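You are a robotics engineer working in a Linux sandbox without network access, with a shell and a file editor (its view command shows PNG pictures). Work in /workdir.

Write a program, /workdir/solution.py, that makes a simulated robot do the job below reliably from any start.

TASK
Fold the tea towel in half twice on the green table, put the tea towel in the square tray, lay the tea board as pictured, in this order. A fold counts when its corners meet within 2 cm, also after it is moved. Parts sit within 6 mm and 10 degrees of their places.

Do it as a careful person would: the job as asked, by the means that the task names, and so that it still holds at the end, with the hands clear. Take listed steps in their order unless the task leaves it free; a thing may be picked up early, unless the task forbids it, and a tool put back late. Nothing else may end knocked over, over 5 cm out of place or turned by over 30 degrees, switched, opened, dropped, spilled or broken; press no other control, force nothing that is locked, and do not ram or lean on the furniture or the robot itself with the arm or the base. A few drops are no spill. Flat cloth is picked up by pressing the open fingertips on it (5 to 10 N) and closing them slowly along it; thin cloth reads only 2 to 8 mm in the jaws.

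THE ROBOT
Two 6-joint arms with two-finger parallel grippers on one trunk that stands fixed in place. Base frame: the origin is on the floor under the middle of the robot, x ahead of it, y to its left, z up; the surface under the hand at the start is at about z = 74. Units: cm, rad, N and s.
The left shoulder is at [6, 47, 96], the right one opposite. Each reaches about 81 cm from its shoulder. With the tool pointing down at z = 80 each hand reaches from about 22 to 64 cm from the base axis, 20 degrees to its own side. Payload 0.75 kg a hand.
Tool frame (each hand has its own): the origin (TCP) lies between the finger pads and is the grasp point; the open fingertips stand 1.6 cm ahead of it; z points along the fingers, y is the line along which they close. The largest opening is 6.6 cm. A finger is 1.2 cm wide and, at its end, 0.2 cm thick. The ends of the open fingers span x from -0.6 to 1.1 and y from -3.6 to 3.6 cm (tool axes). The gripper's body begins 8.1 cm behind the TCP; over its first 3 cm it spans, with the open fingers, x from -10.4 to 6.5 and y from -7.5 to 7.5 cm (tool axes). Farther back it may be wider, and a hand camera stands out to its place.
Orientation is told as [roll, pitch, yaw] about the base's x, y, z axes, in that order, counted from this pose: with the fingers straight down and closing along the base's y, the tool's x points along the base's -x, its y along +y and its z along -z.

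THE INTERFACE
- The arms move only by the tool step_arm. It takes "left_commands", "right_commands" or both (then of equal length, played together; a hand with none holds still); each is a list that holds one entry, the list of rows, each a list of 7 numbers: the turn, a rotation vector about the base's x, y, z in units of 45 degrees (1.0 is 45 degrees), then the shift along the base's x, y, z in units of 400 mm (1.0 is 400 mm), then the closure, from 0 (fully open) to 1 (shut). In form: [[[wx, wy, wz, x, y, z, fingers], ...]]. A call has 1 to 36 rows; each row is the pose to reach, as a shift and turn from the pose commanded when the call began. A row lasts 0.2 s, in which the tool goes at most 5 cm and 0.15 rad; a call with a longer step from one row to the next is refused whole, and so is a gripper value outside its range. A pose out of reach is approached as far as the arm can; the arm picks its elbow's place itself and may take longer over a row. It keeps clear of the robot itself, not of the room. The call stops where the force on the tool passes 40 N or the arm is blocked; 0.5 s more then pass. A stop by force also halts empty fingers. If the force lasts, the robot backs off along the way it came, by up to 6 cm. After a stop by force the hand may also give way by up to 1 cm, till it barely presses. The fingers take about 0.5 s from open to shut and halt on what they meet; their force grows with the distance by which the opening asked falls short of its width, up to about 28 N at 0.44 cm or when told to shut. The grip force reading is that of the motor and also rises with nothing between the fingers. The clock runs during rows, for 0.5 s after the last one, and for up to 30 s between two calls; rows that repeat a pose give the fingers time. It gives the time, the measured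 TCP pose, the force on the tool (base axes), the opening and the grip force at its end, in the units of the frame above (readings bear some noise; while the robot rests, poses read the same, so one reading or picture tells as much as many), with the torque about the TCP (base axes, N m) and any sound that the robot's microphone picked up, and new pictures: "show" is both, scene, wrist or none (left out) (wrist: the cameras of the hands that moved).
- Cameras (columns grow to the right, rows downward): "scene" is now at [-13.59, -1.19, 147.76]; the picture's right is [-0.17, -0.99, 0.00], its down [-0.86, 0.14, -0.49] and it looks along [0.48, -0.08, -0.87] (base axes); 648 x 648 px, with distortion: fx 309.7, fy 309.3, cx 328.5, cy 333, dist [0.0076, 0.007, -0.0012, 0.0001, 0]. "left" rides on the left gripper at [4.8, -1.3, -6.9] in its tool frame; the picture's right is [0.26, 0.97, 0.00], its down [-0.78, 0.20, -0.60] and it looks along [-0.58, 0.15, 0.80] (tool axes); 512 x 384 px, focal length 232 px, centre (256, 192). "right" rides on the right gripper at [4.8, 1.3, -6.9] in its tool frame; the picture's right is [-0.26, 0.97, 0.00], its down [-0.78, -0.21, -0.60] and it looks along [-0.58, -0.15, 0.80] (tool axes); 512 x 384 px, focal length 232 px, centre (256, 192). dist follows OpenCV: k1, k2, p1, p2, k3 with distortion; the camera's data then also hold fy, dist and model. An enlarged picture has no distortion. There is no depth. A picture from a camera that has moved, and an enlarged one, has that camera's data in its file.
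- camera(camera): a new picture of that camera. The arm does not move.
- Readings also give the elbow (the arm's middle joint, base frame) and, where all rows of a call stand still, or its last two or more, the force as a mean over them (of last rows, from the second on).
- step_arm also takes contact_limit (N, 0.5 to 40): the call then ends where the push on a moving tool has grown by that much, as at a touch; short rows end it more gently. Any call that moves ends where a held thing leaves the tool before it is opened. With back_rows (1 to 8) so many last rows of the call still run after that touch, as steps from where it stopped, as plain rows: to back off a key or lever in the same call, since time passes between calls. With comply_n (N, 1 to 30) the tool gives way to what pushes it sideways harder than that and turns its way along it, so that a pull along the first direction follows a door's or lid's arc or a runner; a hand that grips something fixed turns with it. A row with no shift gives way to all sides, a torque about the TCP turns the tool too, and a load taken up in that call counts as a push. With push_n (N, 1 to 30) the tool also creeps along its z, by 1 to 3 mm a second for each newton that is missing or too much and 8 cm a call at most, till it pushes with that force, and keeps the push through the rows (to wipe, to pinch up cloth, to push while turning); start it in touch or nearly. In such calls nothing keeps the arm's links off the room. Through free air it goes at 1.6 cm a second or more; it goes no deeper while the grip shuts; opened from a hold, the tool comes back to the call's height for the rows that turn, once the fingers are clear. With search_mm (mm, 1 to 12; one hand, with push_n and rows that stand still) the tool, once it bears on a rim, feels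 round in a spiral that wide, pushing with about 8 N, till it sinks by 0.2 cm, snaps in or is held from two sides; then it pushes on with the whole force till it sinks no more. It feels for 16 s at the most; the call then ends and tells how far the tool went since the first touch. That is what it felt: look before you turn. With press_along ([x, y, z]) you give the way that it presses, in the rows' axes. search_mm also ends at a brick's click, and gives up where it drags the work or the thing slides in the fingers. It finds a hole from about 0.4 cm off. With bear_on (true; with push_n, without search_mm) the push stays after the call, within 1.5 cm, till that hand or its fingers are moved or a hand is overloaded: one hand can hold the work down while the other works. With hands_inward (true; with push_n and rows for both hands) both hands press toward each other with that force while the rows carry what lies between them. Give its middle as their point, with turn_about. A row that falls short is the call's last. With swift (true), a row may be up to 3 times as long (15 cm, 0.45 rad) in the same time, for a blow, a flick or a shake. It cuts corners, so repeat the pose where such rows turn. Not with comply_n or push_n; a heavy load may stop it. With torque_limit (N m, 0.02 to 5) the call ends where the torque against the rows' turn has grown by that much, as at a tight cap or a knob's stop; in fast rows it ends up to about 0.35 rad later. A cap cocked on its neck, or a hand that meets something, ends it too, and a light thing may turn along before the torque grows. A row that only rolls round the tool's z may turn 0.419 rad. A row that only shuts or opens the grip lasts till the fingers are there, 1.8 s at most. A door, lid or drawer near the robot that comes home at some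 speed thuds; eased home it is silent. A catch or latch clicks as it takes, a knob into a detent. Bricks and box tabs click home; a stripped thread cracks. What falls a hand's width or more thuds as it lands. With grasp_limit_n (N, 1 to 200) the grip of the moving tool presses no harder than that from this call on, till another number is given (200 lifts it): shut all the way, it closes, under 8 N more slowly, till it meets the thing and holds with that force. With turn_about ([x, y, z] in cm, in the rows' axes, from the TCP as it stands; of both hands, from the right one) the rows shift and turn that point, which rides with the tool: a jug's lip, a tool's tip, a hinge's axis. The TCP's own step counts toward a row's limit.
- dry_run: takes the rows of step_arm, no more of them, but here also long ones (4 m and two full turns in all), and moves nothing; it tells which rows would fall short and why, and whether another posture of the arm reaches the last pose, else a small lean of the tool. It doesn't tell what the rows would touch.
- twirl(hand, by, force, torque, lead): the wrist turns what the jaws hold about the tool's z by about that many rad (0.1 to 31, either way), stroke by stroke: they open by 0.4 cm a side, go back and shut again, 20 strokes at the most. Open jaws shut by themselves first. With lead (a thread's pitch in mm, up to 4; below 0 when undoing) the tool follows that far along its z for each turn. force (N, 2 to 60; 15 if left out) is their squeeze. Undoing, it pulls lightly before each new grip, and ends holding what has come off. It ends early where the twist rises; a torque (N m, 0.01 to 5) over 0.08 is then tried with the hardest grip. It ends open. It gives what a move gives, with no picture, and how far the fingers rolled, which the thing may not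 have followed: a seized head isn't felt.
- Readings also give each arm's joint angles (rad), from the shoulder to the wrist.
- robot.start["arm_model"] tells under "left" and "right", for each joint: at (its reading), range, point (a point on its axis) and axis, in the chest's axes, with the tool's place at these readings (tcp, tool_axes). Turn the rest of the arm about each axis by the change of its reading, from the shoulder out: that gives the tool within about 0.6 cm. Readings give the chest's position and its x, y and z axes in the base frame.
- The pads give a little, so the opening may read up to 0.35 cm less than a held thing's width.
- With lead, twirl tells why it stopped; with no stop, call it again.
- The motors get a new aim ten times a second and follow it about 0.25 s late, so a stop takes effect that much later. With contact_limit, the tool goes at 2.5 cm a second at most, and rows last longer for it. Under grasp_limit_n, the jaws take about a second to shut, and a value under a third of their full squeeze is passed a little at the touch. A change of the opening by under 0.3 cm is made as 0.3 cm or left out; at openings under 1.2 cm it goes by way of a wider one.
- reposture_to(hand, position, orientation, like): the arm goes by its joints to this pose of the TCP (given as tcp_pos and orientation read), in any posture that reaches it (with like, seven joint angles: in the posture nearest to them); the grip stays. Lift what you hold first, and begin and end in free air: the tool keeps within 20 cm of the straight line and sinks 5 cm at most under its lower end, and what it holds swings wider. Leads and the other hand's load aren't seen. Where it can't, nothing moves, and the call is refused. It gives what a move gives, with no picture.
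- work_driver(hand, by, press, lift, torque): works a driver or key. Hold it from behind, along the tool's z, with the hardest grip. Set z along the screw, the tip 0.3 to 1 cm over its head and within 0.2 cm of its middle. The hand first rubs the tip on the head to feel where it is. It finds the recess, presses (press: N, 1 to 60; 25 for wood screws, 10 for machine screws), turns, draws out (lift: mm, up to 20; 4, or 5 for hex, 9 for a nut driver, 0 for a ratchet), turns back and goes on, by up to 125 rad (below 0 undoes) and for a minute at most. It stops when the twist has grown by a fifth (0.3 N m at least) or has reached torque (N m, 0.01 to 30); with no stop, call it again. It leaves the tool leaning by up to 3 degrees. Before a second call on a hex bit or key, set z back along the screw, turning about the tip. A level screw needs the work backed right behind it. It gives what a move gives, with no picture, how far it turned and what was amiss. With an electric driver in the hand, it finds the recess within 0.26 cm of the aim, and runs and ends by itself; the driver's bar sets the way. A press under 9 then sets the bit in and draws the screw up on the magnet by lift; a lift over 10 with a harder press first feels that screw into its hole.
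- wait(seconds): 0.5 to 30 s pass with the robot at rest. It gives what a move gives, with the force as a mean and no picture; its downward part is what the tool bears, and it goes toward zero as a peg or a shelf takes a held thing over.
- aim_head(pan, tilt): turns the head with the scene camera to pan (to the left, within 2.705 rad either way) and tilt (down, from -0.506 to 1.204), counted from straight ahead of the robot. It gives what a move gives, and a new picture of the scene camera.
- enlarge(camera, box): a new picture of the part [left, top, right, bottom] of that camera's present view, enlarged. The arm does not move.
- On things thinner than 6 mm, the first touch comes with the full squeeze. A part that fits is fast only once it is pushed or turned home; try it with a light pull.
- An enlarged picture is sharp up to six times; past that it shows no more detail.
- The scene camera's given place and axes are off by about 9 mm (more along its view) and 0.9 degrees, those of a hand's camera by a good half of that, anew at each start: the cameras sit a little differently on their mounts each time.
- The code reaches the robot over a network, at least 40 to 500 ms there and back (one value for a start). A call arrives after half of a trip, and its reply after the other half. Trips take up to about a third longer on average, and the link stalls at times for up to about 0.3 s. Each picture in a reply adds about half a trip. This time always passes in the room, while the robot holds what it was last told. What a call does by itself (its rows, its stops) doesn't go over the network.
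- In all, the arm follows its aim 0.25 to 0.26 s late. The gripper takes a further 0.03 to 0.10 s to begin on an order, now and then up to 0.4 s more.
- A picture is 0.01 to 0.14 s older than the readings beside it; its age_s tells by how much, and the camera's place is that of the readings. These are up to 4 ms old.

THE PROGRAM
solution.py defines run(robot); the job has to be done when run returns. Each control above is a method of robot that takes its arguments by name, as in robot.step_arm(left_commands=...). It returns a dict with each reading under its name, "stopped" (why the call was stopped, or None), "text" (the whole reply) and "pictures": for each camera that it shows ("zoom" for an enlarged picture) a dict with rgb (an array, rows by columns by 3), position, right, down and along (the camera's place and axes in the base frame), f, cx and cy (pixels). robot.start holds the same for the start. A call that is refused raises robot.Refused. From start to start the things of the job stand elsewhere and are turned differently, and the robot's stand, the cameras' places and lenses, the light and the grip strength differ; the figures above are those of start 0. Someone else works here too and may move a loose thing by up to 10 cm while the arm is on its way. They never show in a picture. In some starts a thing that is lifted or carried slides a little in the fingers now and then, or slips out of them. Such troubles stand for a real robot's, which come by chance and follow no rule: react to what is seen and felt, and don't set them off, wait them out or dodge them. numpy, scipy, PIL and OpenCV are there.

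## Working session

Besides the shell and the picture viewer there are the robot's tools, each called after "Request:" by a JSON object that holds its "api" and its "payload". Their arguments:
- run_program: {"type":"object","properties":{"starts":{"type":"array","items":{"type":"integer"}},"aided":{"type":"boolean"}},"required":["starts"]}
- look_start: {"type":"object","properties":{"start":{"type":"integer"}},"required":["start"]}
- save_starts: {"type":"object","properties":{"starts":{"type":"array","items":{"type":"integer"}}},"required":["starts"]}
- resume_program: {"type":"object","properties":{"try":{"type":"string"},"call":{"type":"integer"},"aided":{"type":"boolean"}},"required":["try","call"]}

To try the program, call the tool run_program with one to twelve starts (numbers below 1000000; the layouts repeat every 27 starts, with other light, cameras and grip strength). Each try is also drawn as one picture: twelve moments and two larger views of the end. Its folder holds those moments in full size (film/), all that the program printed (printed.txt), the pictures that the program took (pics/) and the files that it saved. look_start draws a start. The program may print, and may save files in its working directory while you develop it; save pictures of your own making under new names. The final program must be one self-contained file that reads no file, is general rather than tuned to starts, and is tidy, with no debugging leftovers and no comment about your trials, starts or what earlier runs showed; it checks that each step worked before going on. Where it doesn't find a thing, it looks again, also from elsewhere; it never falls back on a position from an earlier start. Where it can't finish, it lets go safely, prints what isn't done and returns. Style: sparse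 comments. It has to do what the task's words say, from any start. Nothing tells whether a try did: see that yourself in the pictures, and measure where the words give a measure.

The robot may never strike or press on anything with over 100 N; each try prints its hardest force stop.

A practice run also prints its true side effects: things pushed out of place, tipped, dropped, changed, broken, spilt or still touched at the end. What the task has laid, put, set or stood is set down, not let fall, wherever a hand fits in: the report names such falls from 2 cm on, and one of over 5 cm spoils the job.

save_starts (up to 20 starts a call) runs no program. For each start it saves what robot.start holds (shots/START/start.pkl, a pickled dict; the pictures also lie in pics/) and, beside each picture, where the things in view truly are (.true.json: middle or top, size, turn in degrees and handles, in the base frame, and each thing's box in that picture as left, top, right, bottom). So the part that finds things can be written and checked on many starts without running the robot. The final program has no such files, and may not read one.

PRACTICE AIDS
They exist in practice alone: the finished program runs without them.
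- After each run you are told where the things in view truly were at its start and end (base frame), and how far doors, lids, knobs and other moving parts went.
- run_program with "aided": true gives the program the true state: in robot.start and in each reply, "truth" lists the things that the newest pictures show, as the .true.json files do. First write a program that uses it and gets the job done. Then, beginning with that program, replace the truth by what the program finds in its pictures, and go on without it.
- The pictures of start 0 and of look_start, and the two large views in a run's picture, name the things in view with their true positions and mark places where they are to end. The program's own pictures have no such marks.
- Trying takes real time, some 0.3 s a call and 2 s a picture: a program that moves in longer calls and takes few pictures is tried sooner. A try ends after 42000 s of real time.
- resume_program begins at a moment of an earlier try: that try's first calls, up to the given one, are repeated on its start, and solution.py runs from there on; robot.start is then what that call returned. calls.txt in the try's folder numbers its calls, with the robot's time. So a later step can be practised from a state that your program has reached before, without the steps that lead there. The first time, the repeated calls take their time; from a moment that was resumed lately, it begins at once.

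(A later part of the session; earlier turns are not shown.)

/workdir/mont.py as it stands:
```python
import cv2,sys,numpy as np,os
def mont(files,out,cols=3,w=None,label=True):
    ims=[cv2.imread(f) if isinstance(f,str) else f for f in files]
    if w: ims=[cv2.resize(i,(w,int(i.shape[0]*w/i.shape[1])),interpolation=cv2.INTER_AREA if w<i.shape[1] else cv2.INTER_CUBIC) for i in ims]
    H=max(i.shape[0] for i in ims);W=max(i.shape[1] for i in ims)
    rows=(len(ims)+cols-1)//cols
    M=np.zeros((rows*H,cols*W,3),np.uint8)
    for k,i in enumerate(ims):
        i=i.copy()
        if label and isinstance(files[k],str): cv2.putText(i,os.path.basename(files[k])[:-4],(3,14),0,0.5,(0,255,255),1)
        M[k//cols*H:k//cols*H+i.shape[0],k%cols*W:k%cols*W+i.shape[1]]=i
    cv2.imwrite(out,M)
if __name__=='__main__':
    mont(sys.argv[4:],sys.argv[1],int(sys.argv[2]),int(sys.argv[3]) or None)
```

Request:
{"api": "run_program", "payload": {"starts": [2,3,6,9], "aided": true}}

```text
start 2: the program ran to its end; ended at 47 s after 52 calls; force stops 0; side effects: none; picture: runs/007_start2/film.png
truly, at the start (base frame, cm): tea towel middle [52.6, -2.4, 76.0], its own corners [[41.3, 5.8, 74.8], [54.7, -3.3, 74.1], [62.6, -10.3, 74.2], [54.3, 6.4, 74.1]], 33% lying open; green table top [58.8, 25.0, 74.0], turned 90.0 degrees; basket top [55.7, 33.0, 74.5], turned -81.0 degrees; bamboo tea board middle [45.1, -33.5, 75.1], turned -91.0 degrees; cup stand middle [30.5, 36.7, 74.6], turned -94.0 degrees; celadon cup middle [47.8, 10.4, 76.0], turned -24.0 degrees; cup stand middle [36.9, -8.2, 74.6], turned -47.0 degrees; celadon cup middle [65.6, 14.3, 76.0], turned 52.0 degrees; cup stand middle [36.0, 23.2, 74.6], turned -150.0 degrees; celadon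 cup middle [33.5, 14.0, 76.0], turned 173.0 degrees; small clay pot middle [68.7, -35.1, 76.8], turned -85.0 degrees; steel infuser middle [52.9, -14.3, 75.8], turned 27.0 degrees; clay lid middle [64.7, -16.0, 75.5], turned -56.0 degrees; square tray middle [55.7, 33.0, 75.5], turned -81.0 degrees
truly, at the end (base frame, cm): tea towel middle [52.6, -2.4, 76.0], its own corners [[41.3, 5.8, 74.8], [54.7, -3.3, 74.1], [62.6, -10.3, 74.2], [54.3, 6.4, 74.1]], 33% lying open; green table top [58.8, 25.0, 74.0], turned 90.0 degrees; basket top [55.7, 33.0, 74.5], turned -81.0 degrees; bamboo tea board middle [45.1, -33.5, 75.1], turned -91.0 degrees; cup stand middle [30.5, 36.7, 74.6], turned -94.0 degrees; celadon cup middle [47.8, 10.4, 76.0], turned -24.0 degrees; cup stand middle [36.9, -8.2, 74.6], turned -47.0 degrees; celadon cup middle [65.6, 14.3, 76.0], turned 52.0 degrees; cup stand middle [36.0, 23.2, 74.6], turned -150.0 degrees; celadon cup middle [33.5, 14.0, 76.0], turned 173.0 degrees; small clay pot middle [68.7, -35.1, 76.8], turned -85.0 degrees; steel infuser middle [52.9, -14.3, 75.8], turned 27.0 degrees; clay lid middle [64.7, -16.0, 75.5], turned -56.0 degrees; thumb nut middle [30.8, 48.0, 74.5], turned -90.0 degrees; thumb nut middle [35.8, 48.0, 74.5], turned -90.0 degrees; thumb nut middle [30.8, 53.0, 74.5], turned -90.0 degrees

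start 3: the program ran to its end; ended at 45 s after 52 calls; force stops 0; side effects: none; picture: runs/007_start3/film.png
truly, at the start (base frame, cm): tea towel middle [49.8, 0.8, 75.6], its own corners [[45.0, 6.6, 74.3], [45.0, -2.9, 74.1], [57.5, -6.3, 74.1], [60.0, 10.5, 74.1]], 34% lying open; green table top [58.8, 25.0, 74.0], turned 90.0 degrees; basket top [67.7, 32.2, 74.5], turned -72.0 degrees; bamboo tea board middle [43.8, -33.5, 75.1], turned -90.0 degrees; cup stand middle [40.7, 36.2, 74.6], turned -63.0 degrees; celadon cup middle [40.3, 26.6, 76.0], turned -166.0 degrees; cup stand middle [36.9, 13.0, 74.6], turned 34.0 degrees; celadon cup middle [53.2, 11.0, 76.0], turned 4.0 degrees; cup stand middle [38.0, -13.0, 74.6], turned 94.0 degrees; celadon cup middle [30.2, 22.6, 76.0], turned -152.0 degrees; small clay pot middle [72.4, -39.3, 76.8], turned 57.0 degrees; steel infuser middle [47.2, -12.2, 75.8], turned 70.0 degrees; clay lid middle [65.3, -21.0, 75.5], turned -42.0 degrees
truly, at the end (base frame, cm): tea towel middle [49.8, 0.8, 75.6], its own corners [[45.0, 6.6, 74.3], [45.0, -2.9, 74.1], [57.5, -6.3, 74.1], [60.0, 10.5, 74.1]], 34% lying open; green table top [58.8, 25.0, 74.0], turned 90.0 degrees; basket top [67.7, 32.2, 74.5], turned -72.0 degrees; bamboo tea board middle [43.8, -33.5, 75.1], turned -90.0 degrees; cup stand middle [40.7, 36.2, 74.6], turned -63.0 degrees; celadon cup middle [40.3, 26.6, 76.0], turned -166.0 degrees; cup stand middle [36.9, 13.0, 74.6], turned 34.0 degrees; celadon cup middle [53.2, 11.0, 76.0], turned 4.0 degrees; cup stand middle [38.0, -13.0, 74.6], turned 94.0 degrees; celadon cup middle [30.2, 22.6, 76.0], turned -152.0 degrees; small clay pot middle [72.4, -39.3,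 76.8], turned 57.0 degrees; steel infuser middle [47.2, -12.2, 75.8], turned 70.0 degrees; clay lid middle [65.3, -21.0, 75.5], turned -42.0 degrees; thumb nut middle [30.8, 48.0, 74.5], turned -90.0 degrees; thumb nut middle [35.8, 48.0, 74.5], turned -90.0 degrees; thumb nut middle [30.8, 53.0, 74.5], turned -90.0 degrees

start 6: the program ran to its end; ended at 58 s after 52 calls; force stops 0; side effects: none; picture: runs/007_start6/film.png
truly, at the start (base frame, cm): tea towel middle [45.2, -12.8, 75.8], its own corners [[35.8, -4.5, 76.0], [41.4, -15.8, 74.1], [54.9, -19.4, 74.1], [53.1, -1.9, 74.1]], 37% lying open; green table top [53.8, 15.0, 74.0], turned 90.0 degrees; basket top [56.4, 24.0, 74.5], turned -82.0 degrees; bamboo tea board middle [40.0, -44.4, 75.1], turned -90.0 degrees; cup stand middle [26.3, 18.5, 74.6], turned -102.0 degrees; celadon cup middle [35.5, 18.6, 76.0], turned -64.0 degrees; cup stand middle [45.0, -0.9, 74.6], turned 178.0 degrees; celadon cup middle [58.9, 5.4, 76.0], turned 145.0 degrees; cup stand middle [27.3, 4.9, 74.6], turned -51.0 degrees; celadon cup middle [22.9, 32.1, 76.0], turned -158.0 degrees; small clay pot middle [74.2, -46.7, 76.8], turned 153.0 degrees; steel infuser middle [44.5, -23.5, 75.8], turned 132.0 degrees; clay lid middle [30.4, -27.3, 75.5], turned 62.0 degrees; tea set leaflet middle [76.0, -16.5, 87.3], turned -87.0 degrees; square tray middle [56.4, 24.0, 75.5], turned -82.0 degrees; thumb nut middle [30.8, 38.0, 74.5], turned -90.0 degrees
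truly, at the end (base frame, cm): tea towel middle [45.2, -12.8, 75.8], its own corners [[35.8, -4.5, 76.0], [41.4, -15.8, 74.1], [54.9, -19.4, 74.1], [53.1, -1.9, 74.1]], 37% lying open; green table top [53.8, 15.0, 74.0], turned 90.0 degrees; basket top [56.4, 24.0, 74.5], turned -82.0 degrees; bamboo tea board middle [40.0, -44.4, 75.1], turned -90.0 degrees; cup stand middle [26.3, 18.5, 74.6], turned -102.0 degrees; celadon cup middle [35.5, 18.6, 76.0], turned -64.0 degrees; cup stand middle [45.0, -0.9, 74.6], turned 178.0 degrees; celadon cup middle [58.9, 5.4, 76.0], turned 145.0 degrees; cup stand middle [27.3, 4.9, 74.6], turned -51.0 degrees; celadon cup middle [22.9, 32.1, 76.0], turned -158.0 degrees; small clay pot middle [74.2, -46.7, 76.8], turned 153.0 degrees; steel infuser middle [44.5, -23.5, 75.8], turned 132.0 degrees; clay lid middle [30.4, -27.3, 75.5], turned 62.0 degrees; thumb nut middle [30.8, 43.0, 74.5], turned -90.0 degrees; thumb nut middle [25.8, 43.0, 74.5], turned -90.0 degrees; cell clamp middle [27.8, 49.2, 74.4], turned -90.0 degrees

start 9: the program ran to its end; ended at 59 s after 52 calls; force stops 0; side effects: none; picture: runs/007_start9/film.png
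truly, at the start (base frame, cm): tea towel middle [46.0, -16.0, 75.7], its own corners [[43.0, -7.9, 74.1], [47.5, -15.6, 74.1], [53.1, -25.1, 74.1], [53.6, -7.2, 74.1]], 36% lying open; green table top [58.8, 15.0, 74.0], turned 90.0 degrees; basket top [60.2, 25.4, 74.5], turned -85.0 degrees; bamboo tea board middle [41.8, -40.0, 75.1], turned -96.0 degrees; cup stand middle [40.1, 16.9, 74.6], turned 83.0 degrees; celadon cup middle [29.1, 16.2, 76.0], turned 101.0 degrees; cup stand middle [30.1, -7.5, 74.6], turned 42.0 degrees; celadon cup middle [53.4, 4.2, 76.0], turned -99.0 degrees; cup stand middle [30.1, 3.7, 74.6], turned 94.0 degrees; celadon cup middle [42.0, 5.3, 76.0], turned -24.0 degrees; small clay pot middle [63.0, -43.7, 76.8], turned -92.0 degrees; steel infuser middle [67.1, -16.3, 75.8], turned 3.0 degrees; clay lid middle [65.7, -30.7, 75.5], turned -67.0 degrees; thumb nut middle [35.8, 38.0, 74.5], turned -90.0 degrees; thumb nut middle [30.8, 38.0, 74.5], turned -90.0 degrees; square tray middle [60.2, 25.4, 75.5], turned -85.0 degrees
truly, at the end (base frame, cm): tea towel middle [46.0, -16.0, 75.7], its own corners [[43.0, -7.9, 74.1], [47.5, -15.6, 74.1], [53.1, -25.1, 74.1], [53.6, -7.2, 74.1]], 36% lying open; green table top [58.8, 15.0, 74.0], turned 90.0 degrees; basket top [60.2, 25.4, 74.5], turned -85.0 degrees; bamboo tea board middle [41.8, -40.0, 75.1], turned -96.0 degrees; cup stand middle [40.1, 16.9, 74.6], turned 83.0 degrees; celadon cup middle [29.1, 16.2, 76.0], turned 101.0 degrees; cup stand middle [30.1, -7.5, 74.6], turned 42.0 degrees; celadon cup middle [53.4, 4.2, 76.0], turned -99.0 degrees; cup stand middle [30.1, 3.7, 74.6], turned 94.0 degrees; celadon cup middle [42.0, 5.3, 76.0], turned -24.0 degrees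; small clay pot middle [63.0, -43.7, 76.8], turned -92.0 degrees; steel infuser middle [67.1, -16.3, 75.8], turned 3.0 degrees; clay lid middle [65.7, -30.7, 75.5], turned -67.0 degrees; thumb nut middle [30.8, 43.0, 74.5], turned -90.0 degrees; thumb nut middle [35.8, 43.0, 74.5], turned -90.0 degrees; cell clamp middle [32.8, 49.2, 74.4], turned -90.0 degrees
```

```bash
cd /workdir; ls -l --time-style=full-iso runs/ | tail -4; d=$(ls -d runs/* | tail -1); ls $d; tail -2 $d/calls.txt; python3 mont.py pics/a.png 4 480 $(ls $d/pics/*.png | tail -20 | head -12)
```

```text
drwxr-xr-x 4 agent agent 4096 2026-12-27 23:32:16.363540663 +0000 007_start2
drwxr-xr-x 4 agent agent 4096 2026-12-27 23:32:09.803540424 +0000 007_start3
drwxr-xr-x 4 agent agent 4096 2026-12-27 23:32:37.851541449 +0000 007_start6
drwxr-xr-x 4 agent agent 4096 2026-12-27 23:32:39.931541525 +0000 007_start9
cal.pkl
calls.txt
film
film.png
log.txt
pics
printed.txt
solution.py
51 58.4 s wait
52 58.6 s camera
```

View /workdir/pics/a.png

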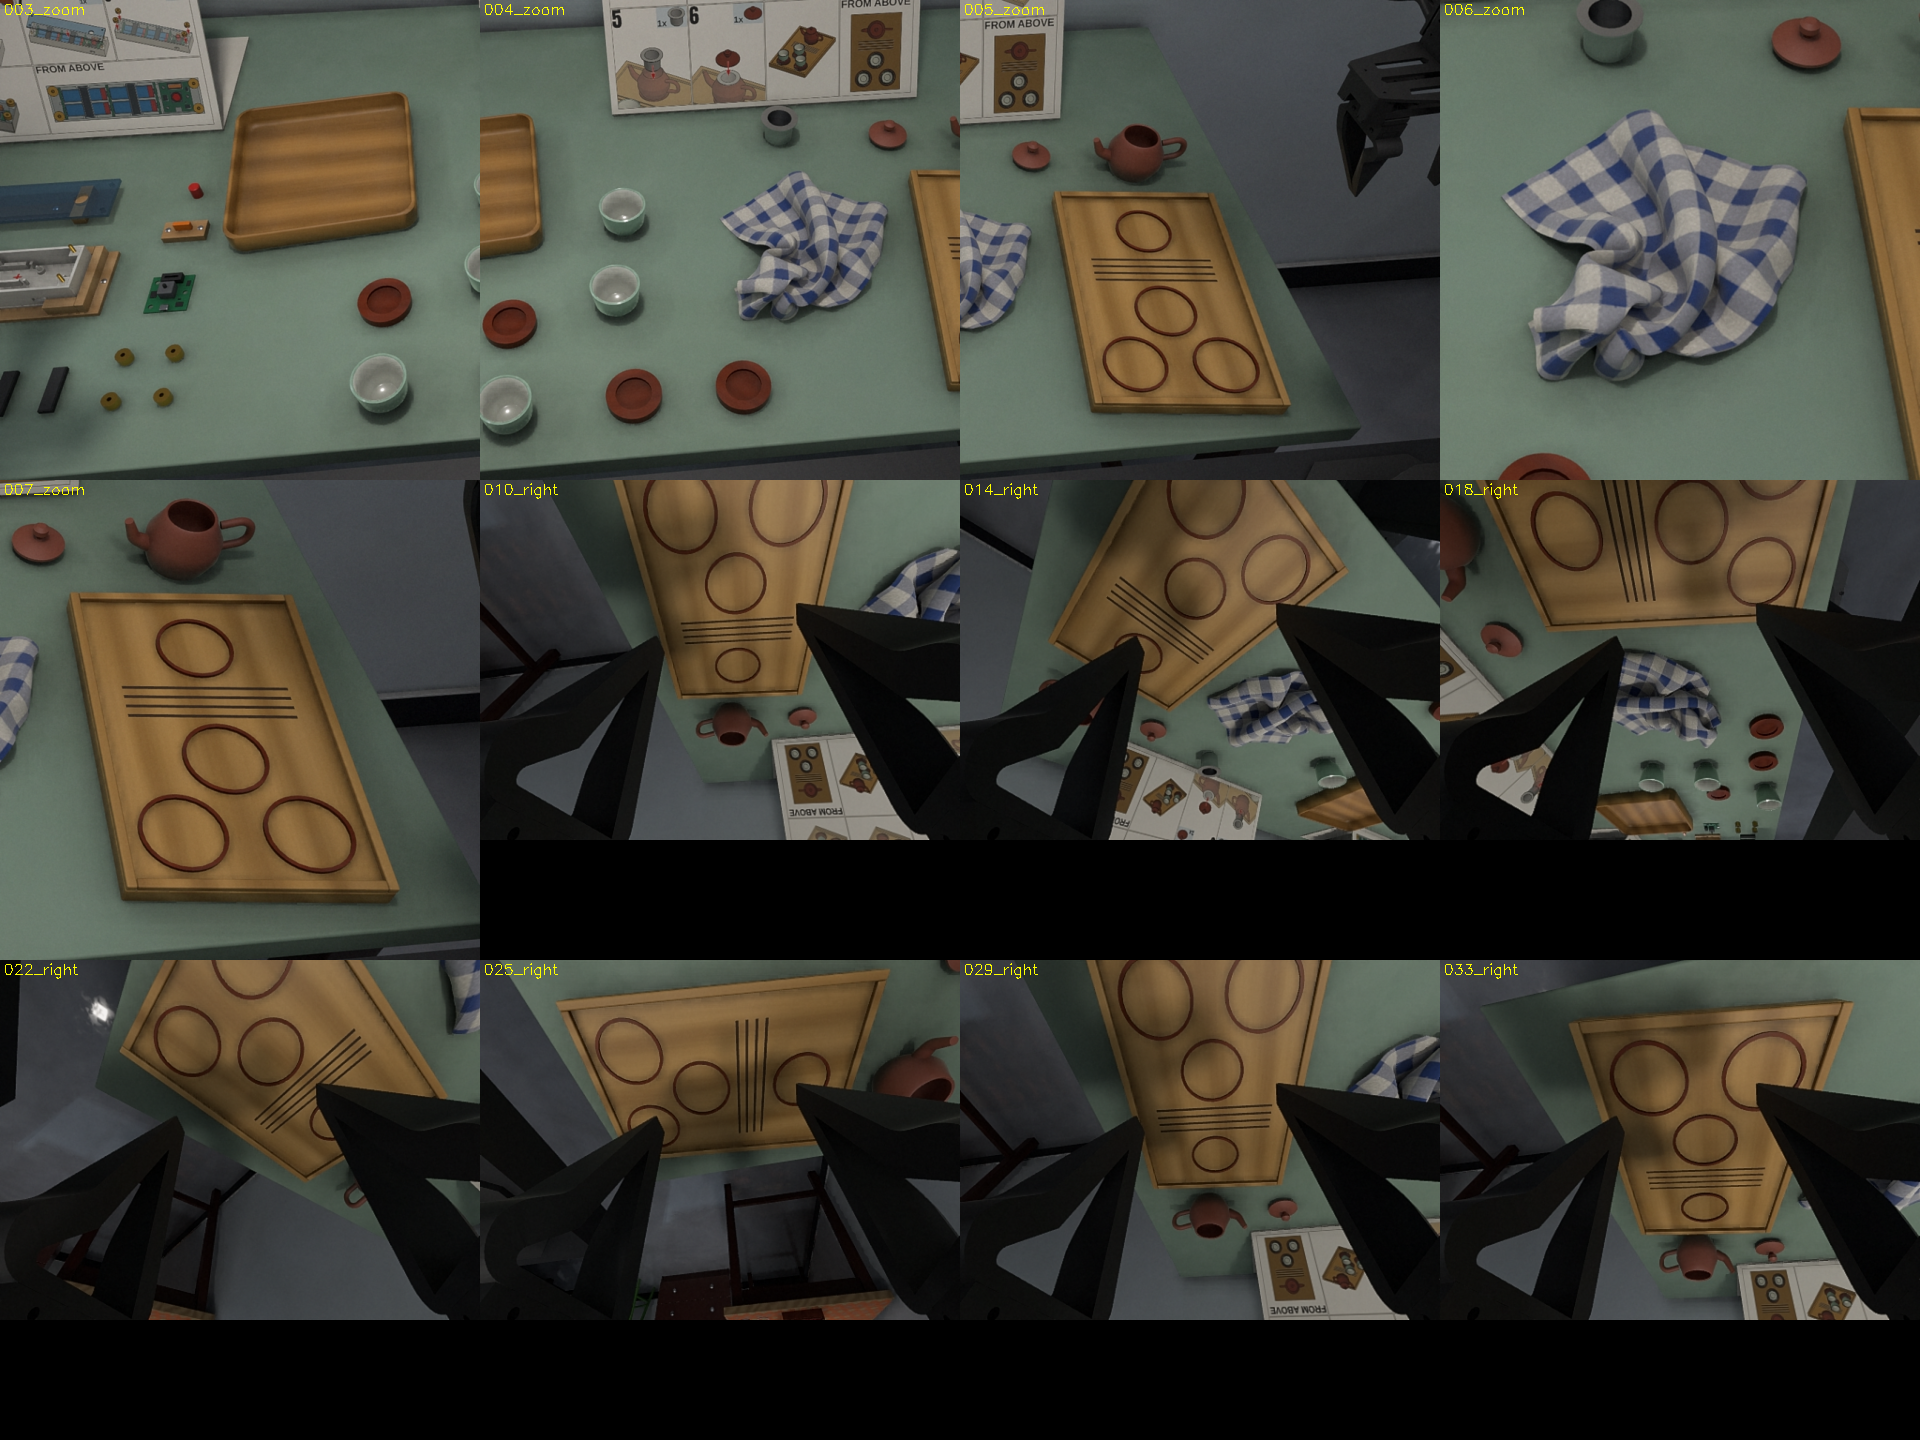

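```bash
cd /workdir
cat > vis.py <<'E'
import numpy as np, cv2, json, pickle
from scipy.spatial.transform import Rotation as Rot
from scipy.ndimage import map_coordinates, gaussian_filter
def rv(v): return Rot.from_rotvec(v).as_matrix()
def load(f):
    p=json.load(open(f[:-4]+'.json'))
    for k in('position','right','down','along'): p[k]=np.array(p[k],float)
    p['rgb']=cv2.imread(f)[...,::-1].copy(); return p
def camR(p): 
    U,_,V=np.linalg.svd(np.stack([p['right'],p['down'],p['along']],1)); return U@V
def proj(p,X,R=None,t=None):
    R=camR(p) if R is None else R; t=p['position'] if t is None else t
    d=(np.asarray(X)-t)@R
    return np.stack([p['cx']+p['f']*d[...,0]/d[...,2],p['cy']+p.get('fy',p['f'])*d[...,1]/d[...,2]],-1)
def rect(p,c,yaw,z,w,h,res,R=None,t=None):
    a,b=np.meshgrid(np.arange(-w/2,w/2,res),np.arange(h/2,-h/2,-res))
    X=np.stack([c[0]+a*np.cos(yaw)-b*np.sin(yaw),c[1]+a*np.sin(yaw)+b*np.cos(yaw),0*a+z],-1)
    uv=proj(p,X,R,t).astype('f4'); return cv2.remap(p['rgb'],uv[...,0],uv[...,1],cv2.INTER_LINEAR)
def save(f,rgb): cv2.imwrite(f,np.ascontiguousarray(rgb[...,::-1]))
E
python3 - <<'E'
from vis import *
ims=[]
for s in (2,3,6,9):
    d=pickle.load(open(f'runs/007_start{s}/cal.pkl','rb'))
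    T={t['name']:t for t in d['truth']}['bamboo tea board']
    p=load(f'runs/007_start{s}/pics/007_zoom.png')
    im=rect(p,T['centre'],np.radians(T['yaw']),75.6,24,36,0.05)
    for k in range(0,480,40): cv2.line(im,(k,0),(k,8),(255,255,0),1)
    cv2.rectangle(im,(40,60),(440,660),(255,255,0),1)
    ims.append(im)
    print(d['rec'][0]['keys'])
    for r in d['rec'][:15]:
        print(np.round(np.array(r['read']['right_tcp_pos'])-r['goal'][0],2),end=' ')
    print()
save('pics/a.png',np.hstack(ims))
E
```

```text
['stopped', 'text', 'taken', 'truth', 'pictures']
[-0.46 -0.27  0.82] [ 0.15  0.3  -0.08] [ 0.11 -0.05 -0.03] [ 0.21  0.2  -0.7 ] [-0.07 -0.13  0.6 ] [ 0.04  0.22 -0.68] [-0.07 -0.17  0.39] [-0.2   0.06  0.27] [ 0.14  0.01 -0.04] [-0.02 -0.14 -0.83] [-0.02  0.04  1.13] [ 0.06 -0.07 -1.1 ] [0.13 0.24 0.5 ] [ 0.08 -0.08  0.38] [0.16 0.   0.41] 
['stopped', 'text', 'taken', 'truth', 'pictures']
[-0.81 -0.18  0.19] [ 0.11  0.14 -0.02] [ 0.09 -0.09 -0.02] [ 0.27  0.32 -0.63] [-0.28 -0.33  0.62] [ 0.14  0.19 -0.59] [ 0.01 -0.15  0.27] [-0.28  0.12  0.37] [-0.13  0.1  -0.19] [ 0.35 -0.22 -0.71] [-0.07 -0.11  0.97] [ 0.14 -0.03 -0.85] [-0.05  0.34  0.41] [-0.1  -0.19  0.39] [0.23 0.08 0.44] 
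['stopped', 'text', 'taken', 'truth', 'pictures']
[-0.27  0.05  0.61] [-0.07 -0.02 -0.35] [-0.11  0.   -0.34] [ 0.24  0.09 -0.32] [-0.15  0.01  0.38] [ 0.1  -0.03 -0.28] [0.03 0.26 0.05] [-0.1   0.19  0.52] [-0.09 -0.13 -0.13] [ 0.16 -0.28 -0.58] [-0.2  -0.15  0.56] [ 0.25 -0.02 -0.37] [-0.43  0.28  0.01] [ 0.35 -0.11 -0.22] [ 0.15 -0.14  0.97] 
['stopped', 'text', 'taken', 'truth', 'pictures']
[-0.26 -0.1   0.36] [-0.29 -0.06 -0.15] [-0.11 -0.13 -0.26] [ 0.28  0.31 -0.43] [-0.2  -0.25  0.48] [ 0.1   0.26 -0.43] [-0.07 -0.22  0.24] [-0.18  0.12  0.25] [-0.01  0.09 -0.13] [ 0.17 -0.27 -0.53] [-0.09 -0.05  0.71] [ 0.26  0.09 -0.53] [0.05 0.28 0.3 ] [-0.22 -0.19 -0.19] [0.19 0.06 0.76] 
```

View /workdir/pics/a.png

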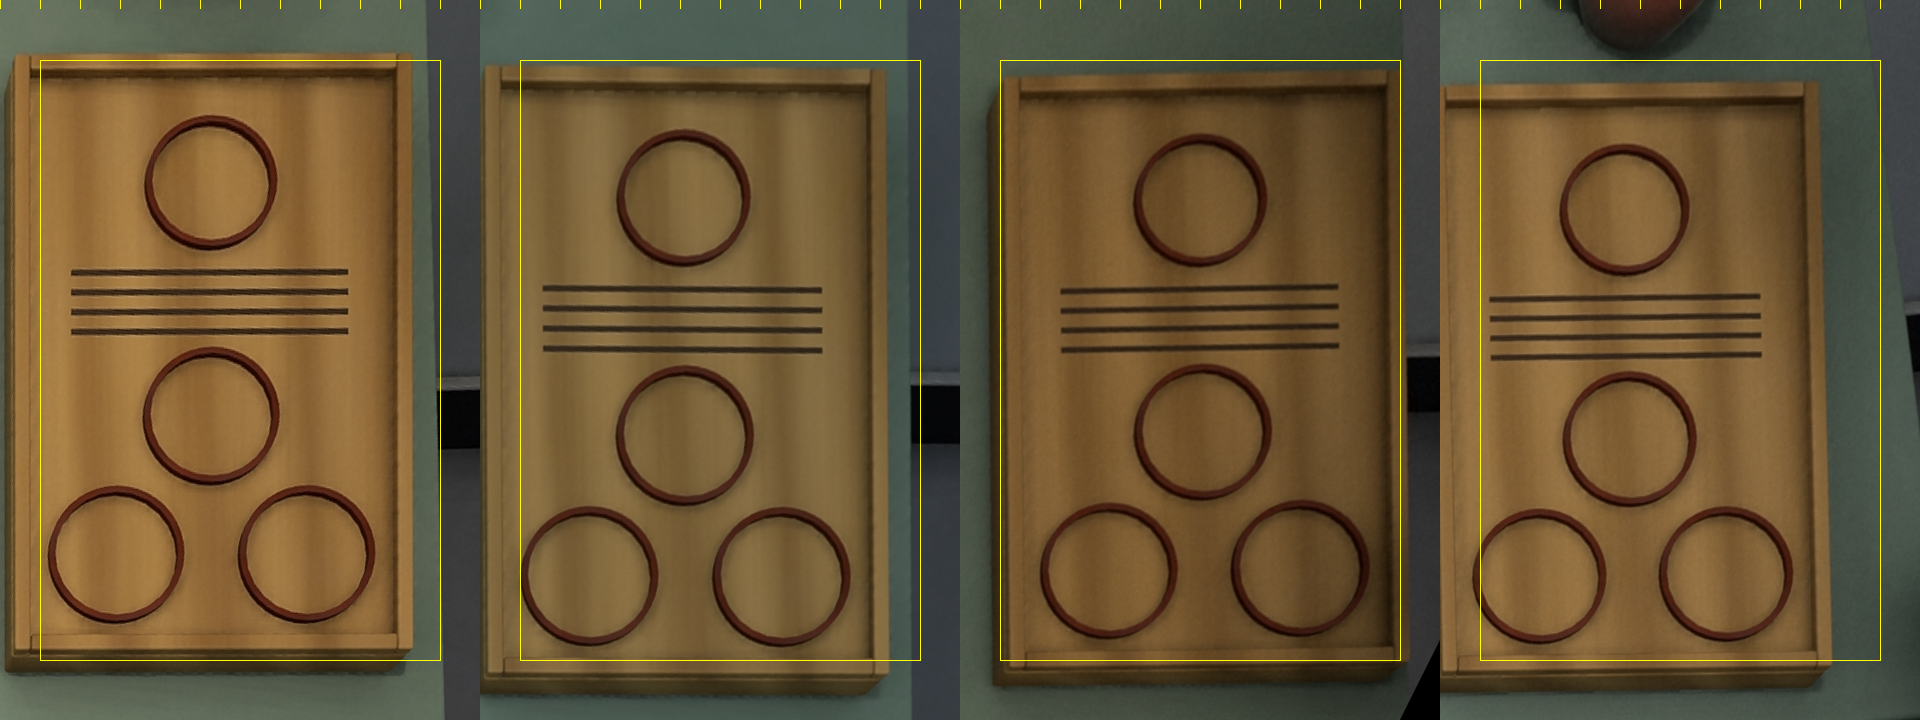

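```bash
cd /workdir; cat > calfit.py <<'E'
from vis import *
from scipy.optimize import least_squares
G0=np.array([8.8,3.15,-2.9,3.22,4.75,-9.8,1.35,1.0,75.65,75.5,76.2])
def model(g):
    a=np.linspace(0,2*np.pi,48,endpoint=False); P=[];T=[];K=[]
    for cx,cy,r in((0,g[0],g[1]),(0,g[2],g[3]),(g[4],g[5],g[3]),(-g[4],g[5],g[3])):
        P.append(np.c_[cx+r*np.cos(a),cy+r*np.sin(a),0*a+g[8]]);T.append(np.c_[-np.sin(a),np.cos(a),0*a]);K+=[0]*48
    x=np.linspace(-6.3,6.3,10)
    for k in range(4):
        P.append(np.c_[x,0*x+g[6]+k*g[7],0*x+g[9]]);T.append(np.c_[1+0*x,0*x,0*x]);K+=[1]*10
    return np.vstack(P),np.vstack(T),np.array(K)
def probe(p,R,t,P,T,rng):
    L=np.log(gaussian_filter(p['rgb'][...,1].astype(float),0.6)+4)
    rgb=p['rgb'].astype(float); wood=((rgb[...,0]>1.3*rgb[...,2])&(rgb[...,1]>25)&(rgb[...,1]>.55*rgb[...,0])).astype(float)
    uv=proj(p,P,R,t); d=proj(p,P+.01*T,R,t)-uv; d/=np.linalg.norm(d,axis=1)[:,None]; n=np.c_[d[:,1],-d[:,0]]
    sc=p['f']/((P-t)@R)[:,2]
    s=np.linspace(-1,1,81)[None]*(rng*sc)[:,None]; w=(0.3*sc+1)[:,None]
    def S(I,o): q=uv[:,None]+o[...,None]*n[:,None]; return map_coordinates(I,[q[...,1],q[...,0]],order=1,cval=0)
    v=(np.minimum(S(L,s-w),S(L,s+w))-(S(L,s)+S(L,s-w/3)+S(L,s+w/3))/3)*np.minimum(S(wood,s-w),S(wood,s+w))
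    k=v.argmax(1); i=np.arange(len(k)); s0=s[i,k]
    for it in range(2):
        o=s0[:,None]+np.linspace(-1,1,21)[None]*w; l=np.exp(S(L,o)); base=l[:,:1]+(l[:,-1:]-l[:,:1])*np.linspace(0,1,21)
        dk=np.clip(1-l/base-.1,0,None); s0=(dk*o).sum(1)/(dk.sum(1)+1e-9)
    return uv+s0[:,None]*n,n,v[i,k]>.3
def coarse(p,R,t,P):
    res=.1; im=rect(p,(0,0),0,75.6,36,46,res,R,t).astype('f4')
    L=np.log(im[...,1]+4); bh=cv2.morphologyEx(L,cv2.MORPH_BLACKHAT,np.ones((9,9),np.uint8))*((im[...,0]>1.5*im[...,1])&(im[...,0]>25))
    bh=cv2.GaussianBlur(bh,(0,0),2); best=None
    for y in np.radians(np.arange(-8,9,2)):
      for sc in(.95,1,1.05):
        Q=sc*P[:192]@rv([0,0,y]).T; tp=np.zeros((340,240),'f4'); tp[(170-Q[:,1]/res).astype(int),(120+Q[:,0]/res).astype(int)]=1
        r=cv2.matchTemplate(bh,tp,cv2.TM_CCORR); _,m,_,l=cv2.minMaxLoc(r)
        if best is None or m>best[0]: best=(m,y,np.array([(l[0]-60)*res,(60-l[1])*res,0]))
    _,y,d=best; A=rv([0,0,-y]); return A@R,A@(t-d)
def fit(p,R,t,g,first=True):
    P,T,K=model(g)
    if first: R,t=coarse(p,R,t,P)
    for rng in ((.9,.7,.5,.4,.3,.25) if first else (.3,.25)):
        q,n,ok=probe(p,R,t,P,T,rng)
        if rng>.45: ok&=K==0
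        f=lambda x:((proj(p,P[ok],rv(x[:3])@R,t+x[3:])-q[ok])*n[ok]).sum(1)
        r=least_squares(f,np.zeros(6),loss='soft_l1' if rng>.45 else 'cauchy',f_scale=2 if rng>.45 else .4); R,t=rv(r.x[:3])@R,t+r.x[3:]
    return R,t,q,n,ok,np.median(abs(r.fun))
if __name__=='__main__':
    obs=[]
    for s in (2,3,6,9):
        d=pickle.load(open(f'runs/007_start{s}/cal.pkl','rb'))
        T={t['name']:t for t in d['truth']}['bamboo tea board']
        A=rv([0,0,np.radians(T['yaw'])]); c=np.array([*T['centre'][:2],0])
        for i,r in enumerate(d['rec']):
            p=r['pic']; R,t,q,n,ok,e=fit(p,A.T@camR(p),A.T@(p['position']-c),G0)
            obs.append(dict(s=s,i=i,p=p,R=R,t=t,q=q,n=n,ok=ok,e=e,A=A,c=c,read=r['read'],model=d['model']))
        print([(o['ok'].sum().item(),round(o['e'].item(),2)) for o in obs[-15:]])
    g=G0.copy(); free=[0,1,2,3,5,6,7,9]
    use=[o for o in obs if o['ok'].sum()>120 and o['e']<.5][::2]
    for it in range(2):
        def f(x):
            gg=g.copy(); gg[free]+=x[:8]; P,_,_=model(gg); out=[[100*(gg[0]+gg[5]-g[0]-g[5])]]
            for k,o in enumerate(use):
                y=x[8+6*k:14+6*k]; ok=o['ok']; out.append(((proj(o['p'],P[ok],rv(y[:3])@o['R'],o['t']+y[3:])-o['q'][ok])*o['n'][ok]).sum(1))
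            return np.concatenate(out)
        r=least_squares(f,np.zeros(8+6*len(use)),loss='cauchy',f_scale=.4,max_nfev=8); g[free]+=r.x[:8]; print(g.round(3),np.median(abs(r.fun)))
        for o in obs: o['R'],o['t'],o['q'],o['n'],o['ok'],o['e']=fit(o['p'],o['R'],o['t'],g,False)
    for o in obs:
        o['Rw']=o['A']@o['R']; o['tw']=o['A']@o['t']+o['c']; p=o['p']
        dR=o['Rw']@camR(p).T; tcp=np.array(o['read']['right_tcp_pos'])
        tip=o['tw']+dR@(tcp-p['position'])
        if o['s'] in(2,6): print(o['s'],o['i'],o['ok'].sum(),round(o['e'],2),'rot',np.degrees(Rot.from_matrix(dR).as_rotvec()).round(1),'cam',(o['tw']-p['position']).round(2),'tcp',(tip-tcp).round(2))
    pickle.dump(obs,open('obs.pkl','wb'))
E
time python3 calfit.py
```

```text
[(215, 0.28), (185, 0.26), (154, 0.33), (159, 0.23), (205, 0.21), (218, 0.28), (197, 0.22), (175, 0.36), (111, 0.13), (108, 0.11), (226, 0.29), (209, 0.22), (163, 0.19), (211, 0.23), (214, 0.29)]
[(213, 0.29), (188, 0.28), (170, 0.32), (146, 0.27), (203, 0.29), (213, 0.29), (194, 0.2), (165, 0.35), (108, 0.14), (104, 0.14), (228, 0.29), (213, 0.21), (173, 0.2), (209, 0.22), (201, 0.29)]
[(201, 0.26), (180, 0.31), (145, 0.35), (185, 0.3), (207, 0.24), (205, 0.27), (186, 0.21), (180, 0.39), (111, 0.12), (97, 0.15), (231, 0.32), (191, 0.2), (176, 0.23), (182, 0.19), (197, 0.27)]
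[(204, 0.29), (192, 0.3), (177, 0.27), (170, 0.28), (209, 0.28), (208, 0.31), (219, 0.24), (171, 0.36), (108, 0.13), (101, 0.14), (232, 0.27), (210, 0.21), (182, 0.23), (205, 0.26), (198, 0.28)]
[ 8.771  3.106 -2.906  3.2    4.75  -9.823  1.433  0.989 75.65  75.551
 76.2  ] 0.0671863891873214
[ 8.777  3.105 -2.906  3.201  4.75  -9.829  1.449  0.991 75.65  75.529
 76.2  ] 0.055023322422175044
2 0 215 0.05 rot [ 1.6 -0.2 -3. ] cam [-0.19  0.12  0.53] tcp [-0.23  0.05  0.52]
2 1 186 0.05 rot [ 1.7 -0.5 -3. ] cam [-0.26 -0.26  0.39] tcp [-0.07 -0.29  0.5 ]
2 2 154 0.05 rot [ 1.6 -0.5 -3. ] cam [-0.13 -0.42  0.35] tcp [ 0.18 -0.31  0.5 ]
2 3 158 0.05 rot [ 1.4 -0.1 -3. ] cam [0.08 0.37 0.62] tcp [-0.14  0.42  0.51]
2 4 205 0.05 rot [ 1.9  0.3 -2.8] cam [0.3  0.19 0.69] tcp [0.03 0.48 0.54]
2 5 218 0.05 rot [ 1.4 -0.2 -3. ] cam [-0.13  0.09  0.59] tcp [-0.18  0.02  0.58]
2 6 198 0.05 rot [ 1.3 -0.2 -3.3] cam [-0.11  0.18  0.57] tcp [-0.16  0.05  0.55]
2 7 174 0.06 rot [ 1.4 -0.3 -3.2] cam [-0.18  0.12  0.57] tcp [-0.22  0.01  0.56]
2 8 110 0.04 rot [ 1.4 -0.4 -3. ] cam [-0.26  0.14  0.59] tcp [-0.28  0.05  0.59]
2 9 108 0.04 rot [ 2.2 -0.1 -3.2] cam [-0.4  -0.03  0.4 ] tcp [-0.42 -0.29  0.4 ]
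2 10 227 0.06 rot [ 0.9 -0.4 -2.9] cam [-0.03  0.19  0.59] tcp [-0.08  0.16  0.58]
2 11 209 0.06 rot [ 1.4  0.1 -3.1] cam [-0.21  0.08  0.64] tcp [-0.3  0.   0.6]
2 12 164 0.06 rot [ 0.9 -0.5 -3.2] cam [-0.06  0.28  0.5 ] tcp [-0.07  0.12  0.53]
2 13 211 0.04 rot [ 1.7 -0.2 -2.6] cam [-0.25  0.03  0.46] tcp [-0.29 -0.    0.44]
2 14 214 0.05 rot [ 1.6 -0.2 -3. ] cam [-0.18  0.1   0.54] tcp [-0.22  0.03  0.52]
6 0 200 0.05 rot [ 5.6  0.5 -1.4] cam [ 0.01 -0.47 -0.74] tcp [-0.07  0.08 -0.87]
6 1 182 0.06 rot [ 5.3  0.4 -1.6] cam [ 0.32 -0.5  -1.1 ] tcp [ 0.36  0.   -0.86]
6 2 145 0.07 rot [ 4.8  0.9 -1.5] cam [ 0.52 -0.4  -1.21] tcp [ 0.55  0.13 -0.79]
6 3 185 0.06 rot [ 5.9  0.4 -1.6] cam [-0.22 -0.29 -0.4 ] tcp [-0.38  0.37 -0.82]
6 4 207 0.05 rot [ 5.7  1.1 -1.3] cam [-0.18 -0.27 -0.34] tcp [-0.41  0.46 -0.76]
6 5 204 0.04 rot [ 5.7  0.5 -1.6] cam [ 0.02 -0.5  -0.7 ] tcp [-0.06  0.07 -0.82]
6 6 187 0.05 rot [ 4.7  0.6 -2.7] cam [ 0.09 -0.32 -0.7 ] tcp [-0.03  0.02 -0.83]
6 7 180 0.06 rot [ 4.9  0.5 -2.4] cam [ 0.03 -0.6  -0.64] tcp [-0.07 -0.22 -0.76]
6 8 110 0.06 rot [ 5.2  0.5 -2.2] cam [-0.02 -0.82 -0.63] tcp [-0.12 -0.37 -0.75]
6 9 97 0.04 rot [ 3.2  0.2 -3.1] cam [ 0.33 -1.06 -0.84] tcp [ 0.26 -1.25 -0.92]
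6 10 231 0.05 rot [ 6.1  0.6 -2.3] cam [-0.13 -0.51 -0.58] tcp [-0.25  0.22 -0.71]
6 11 192 0.06 rot [ 4.9  1.9 -2. ] cam [ 0.   -0.63 -0.49] tcp [-0.27 -0.18 -0.73]
6 12 177 0.06 rot [ 5.1 -1.  -2. ] cam [ 0.14 -0.22 -0.92] tcp [ 0.22  0.22 -0.91]
6 13 182 0.05 rot [ 6.3  0.5 -0.1] cam [ 0.   -0.67 -0.8 ] tcp [-0.06  0.08 -0.94]
6 14 198 0.05 rot [ 5.6  0.5 -1.4] cam [ 0.03 -0.52 -0.75] tcp [-0.05  0.03 -0.88]
real	0m15.685s
user	0m17.495s
sys	0m0.376s
```

```bash
cd /workdir; cat > kinfit.py <<'E'
from vis import *
from scipy.optimize import least_squares
np.set_printoptions(linewidth=200,suppress=True)
obs=pickle.load(open('obs.pkl','rb'))
J=[0,1,3,4,5,6]
def frames(m,q):
    R=np.eye(3);t=np.array([0,0,96.]);out=[]
    for j in J:
        a=np.array(m['axis'][j]);a/=np.linalg.norm(a);p=np.array(m['point'][j])
        out.append((R@a,R@p+t,R.copy()))
        A=rv(a*(q[j]-m['at'][j])); t=t+R@(p-A@p); R=R@A
    return out,R@np.array(m['tcp'])+t
def design(o,parts):
    m=o['model']['right'];q=o['read']['right_joint angles'];F,tcp=frames(m,q)
    c=o['p']['position'];Rc=camR(o['p']);cols=[]
    rot=lambda a,p:np.r_[a,np.cross(a,c-p)]
    tr=lambda a:np.r_[0,0,0,a]
    if 'joint' in parts: cols+=[rot(a,p) for a,p,_ in F]
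    if 'cam' in parts: cols+=[rot(Rc[:,k],c) for k in range(3)]+[tr(Rc[:,k]) for k in range(3)]
    if 'board' in parts: cols+=[tr(np.eye(3)[k]) for k in range(3)]+[rot(np.eye(3)[2],o['c'])]
    if 'base' in parts: cols+=[rot(np.eye(3)[k],F[0][1]) for k in range(2)]
    if 'sag' in parts:
        el,wr=F[2][1],F[4][1]; ms=[((F[1][1]+el)/2,1,1),((el+wr)/2,1,2),(wr+.4*(tcp-wr),1,5)]
        for k in(1,2,3,4):
            a,p,_=F[k]; tau=sum(w*np.cross(x-p,[0,0,-1])@a for x,w,l in ms if l>=k)/30
            cols.append(rot(a,p)*tau)
    if 'gain' in parts: cols+=[rot(a,p)*(q[j]-m['at'][j]) for (a,p,_),j in zip(F,J)]
    if 'back' in parts: cols+=[rot(a,p)*d for (a,p,_),d in zip(F,o['dir'])]
    return np.array(cols).T
for s in(2,3,6,9):
    O=[o for o in obs if o['s']==s]; pq=None;d=np.zeros(6)
    for o in O:
        q=np.array(o['read']['right_joint angles'])[J]
        if pq is not None: d=np.where(abs(q-pq)>.01,np.sign(q-pq),d)
        o['dir']=d;pq=q
    y=np.array([np.r_[Rot.from_matrix(o['Rw']@camR(o['p']).T).as_rotvec(),o['tw']-o['p']['position']] for o in O]); W=np.array([15,15,15,1,1,1.])
    print('start',s)
    for parts in(['joint','cam','board'],['joint','cam','board','base'],['joint','cam','board','sag'],['joint','cam','board','base','sag'],['joint','cam','board','base','sag','gain'],['joint','cam','board','base','sag','back']):
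        D=np.array([design(o,parts) for o in O]); n=D.shape[2]
        A=(D*W[None,:,None]).reshape(-1,n); pr=np.where(np.abs(D[:,:3]).max((0,1))>0,.05/.05,.05/.5)
        x=np.linalg.lstsq(np.vstack([A,np.diag(pr)]),np.r_[(y*W).ravel(),np.zeros(n)],rcond=None)[0]
        r=y-D@x; print(parts[3:],'rot',np.degrees(r[:,:3].std(0)).round(2),'pos',r[:,3:].std(0).round(3))
        if len(parts) in(5,) or 'back' in parts: print('    ',np.where(pr==1,np.degrees(x),x).round(2))
E
python3 kinfit.py
```

```text
start 2
[] rot [0.11 0.05 0.03] pos [0.048 0.059 0.031]
['base'] rot [0.1  0.05 0.02] pos [0.047 0.052 0.03 ]
['sag'] rot [0.11 0.06 0.03] pos [0.046 0.055 0.024]
['base', 'sag'] rot [0.1  0.06 0.02] pos [0.043 0.049 0.021]
     [-0.52 -1.13 -0.32  1.43 -0.89  1.33 -0.1  -0.83  0.62 -0.03  0.1  -0.77  0.08 -0.01 -0.22  0.47 -0.    0.73  0.02  0.59 -0.2  -0.22]
['base', 'sag', 'gain'] rot [0.1  0.05 0.05] pos [0.019 0.039 0.022]
['base', 'sag', 'back'] rot [0.11 0.07 0.02] pos [0.034 0.045 0.02 ]
     [-0.5  -1.11 -0.    1.44 -0.88  1.2  -0.09 -0.9   0.71 -0.04  0.13 -0.81  0.11 -0.01 -0.28  0.45  0.    0.69  0.    0.38 -0.13 -0.12 -0.02 -0.02 -0.06  0.   -0.02 -0.02]
start 3
[] rot [0.1  0.08 0.03] pos [0.047 0.052 0.037]
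['base'] rot [0.09 0.08 0.04] pos [0.046 0.051 0.034]
['sag'] rot [0.1  0.09 0.03] pos [0.042 0.051 0.032]
['base', 'sag'] rot [0.09 0.1  0.04] pos [0.042 0.05  0.03 ]
     [ 0.28 -0.86  0.24 -1.86  1.87 -0.63  0.38 -0.26 -0.79 -0.17  0.68 -0.29  1.18  0.42  0.02  0.23 -0.38  0.5  -0.04  0.51 -0.07  0.35]
['base', 'sag', 'gain'] rot [0.09 0.07 0.06] pos [0.03  0.038 0.028]
['base', 'sag', 'back'] rot [0.1  0.1  0.05] pos [0.035 0.045 0.029]
     [ 0.3  -0.75  0.33 -1.86  1.87 -0.63  0.38 -0.27 -0.78 -0.18  0.71 -0.32  1.16  0.42 -0.01  0.22 -0.37  0.49 -0.06  0.39 -0.06  0.46 -0.04 -0.03 -0.04 -0.01  0.01 -0.03]
start 6
[] rot [0.09 0.07 0.05] pos [0.041 0.066 0.042]
['base'] rot [0.1  0.06 0.03] pos [0.042 0.04  0.027]
['sag'] rot [0.09 0.06 0.05] pos [0.042 0.065 0.042]
['base', 'sag'] rot [0.1  0.05 0.03] pos [0.041 0.038 0.026]
     [-2.12 -0.72  0.98  5.55 -0.53 -2.51  0.36  0.35 -0.45 -0.57 -0.31  0.35  0.61 -0.07 -0.31  0.15  0.62 -0.22  0.11  0.07 -0.07 -0.11]
['base', 'sag', 'gain'] rot [0.1  0.05 0.03] pos [0.021 0.039 0.024]
['base', 'sag', 'back'] rot [0.1  0.06 0.03] pos [0.033 0.037 0.024]
     [-2.11 -0.69  1.1   5.53 -0.5  -2.47  0.36  0.39 -0.49 -0.59 -0.28  0.31  0.63 -0.07 -0.38  0.11  0.64 -0.25  0.08 -0.01 -0.11  0.02 -0.01 -0.02 -0.05 -0.02 -0.01 -0.02]
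start 9
[] rot [0.11 0.05 0.03] pos [0.052 0.047 0.033]
['base'] rot [0.1  0.06 0.02] pos [0.051 0.047 0.029]
['sag'] rot [0.11 0.06 0.03] pos [0.046 0.045 0.027]
['base', 'sag'] rot [0.1  0.07 0.02] pos [0.046 0.043 0.023]
     [ 0.84 -0.78  0.41 -1.87 -1.64 -2.4   0.11  0.45 -0.89 -0.38  0.19 -0.66  0.08  0.07 -0.16 -0.26 -0.19 -0.09  0.1   0.45 -0.26 -0.16]
['base', 'sag', 'gain'] rot [0.1  0.07 0.04] pos [0.02  0.039 0.023]
['base', 'sag', 'back'] rot [0.1  0.07 0.03] pos [0.037 0.04  0.025]
     [ 0.83 -0.72  0.45 -1.81 -1.61 -2.46  0.12  0.44 -0.88 -0.39  0.21 -0.7   0.06  0.07 -0.22 -0.28 -0.24 -0.04  0.05  0.37 -0.01 -0.1  -0.02 -0.01 -0.05  0.04 -0.01 -0.01]
```

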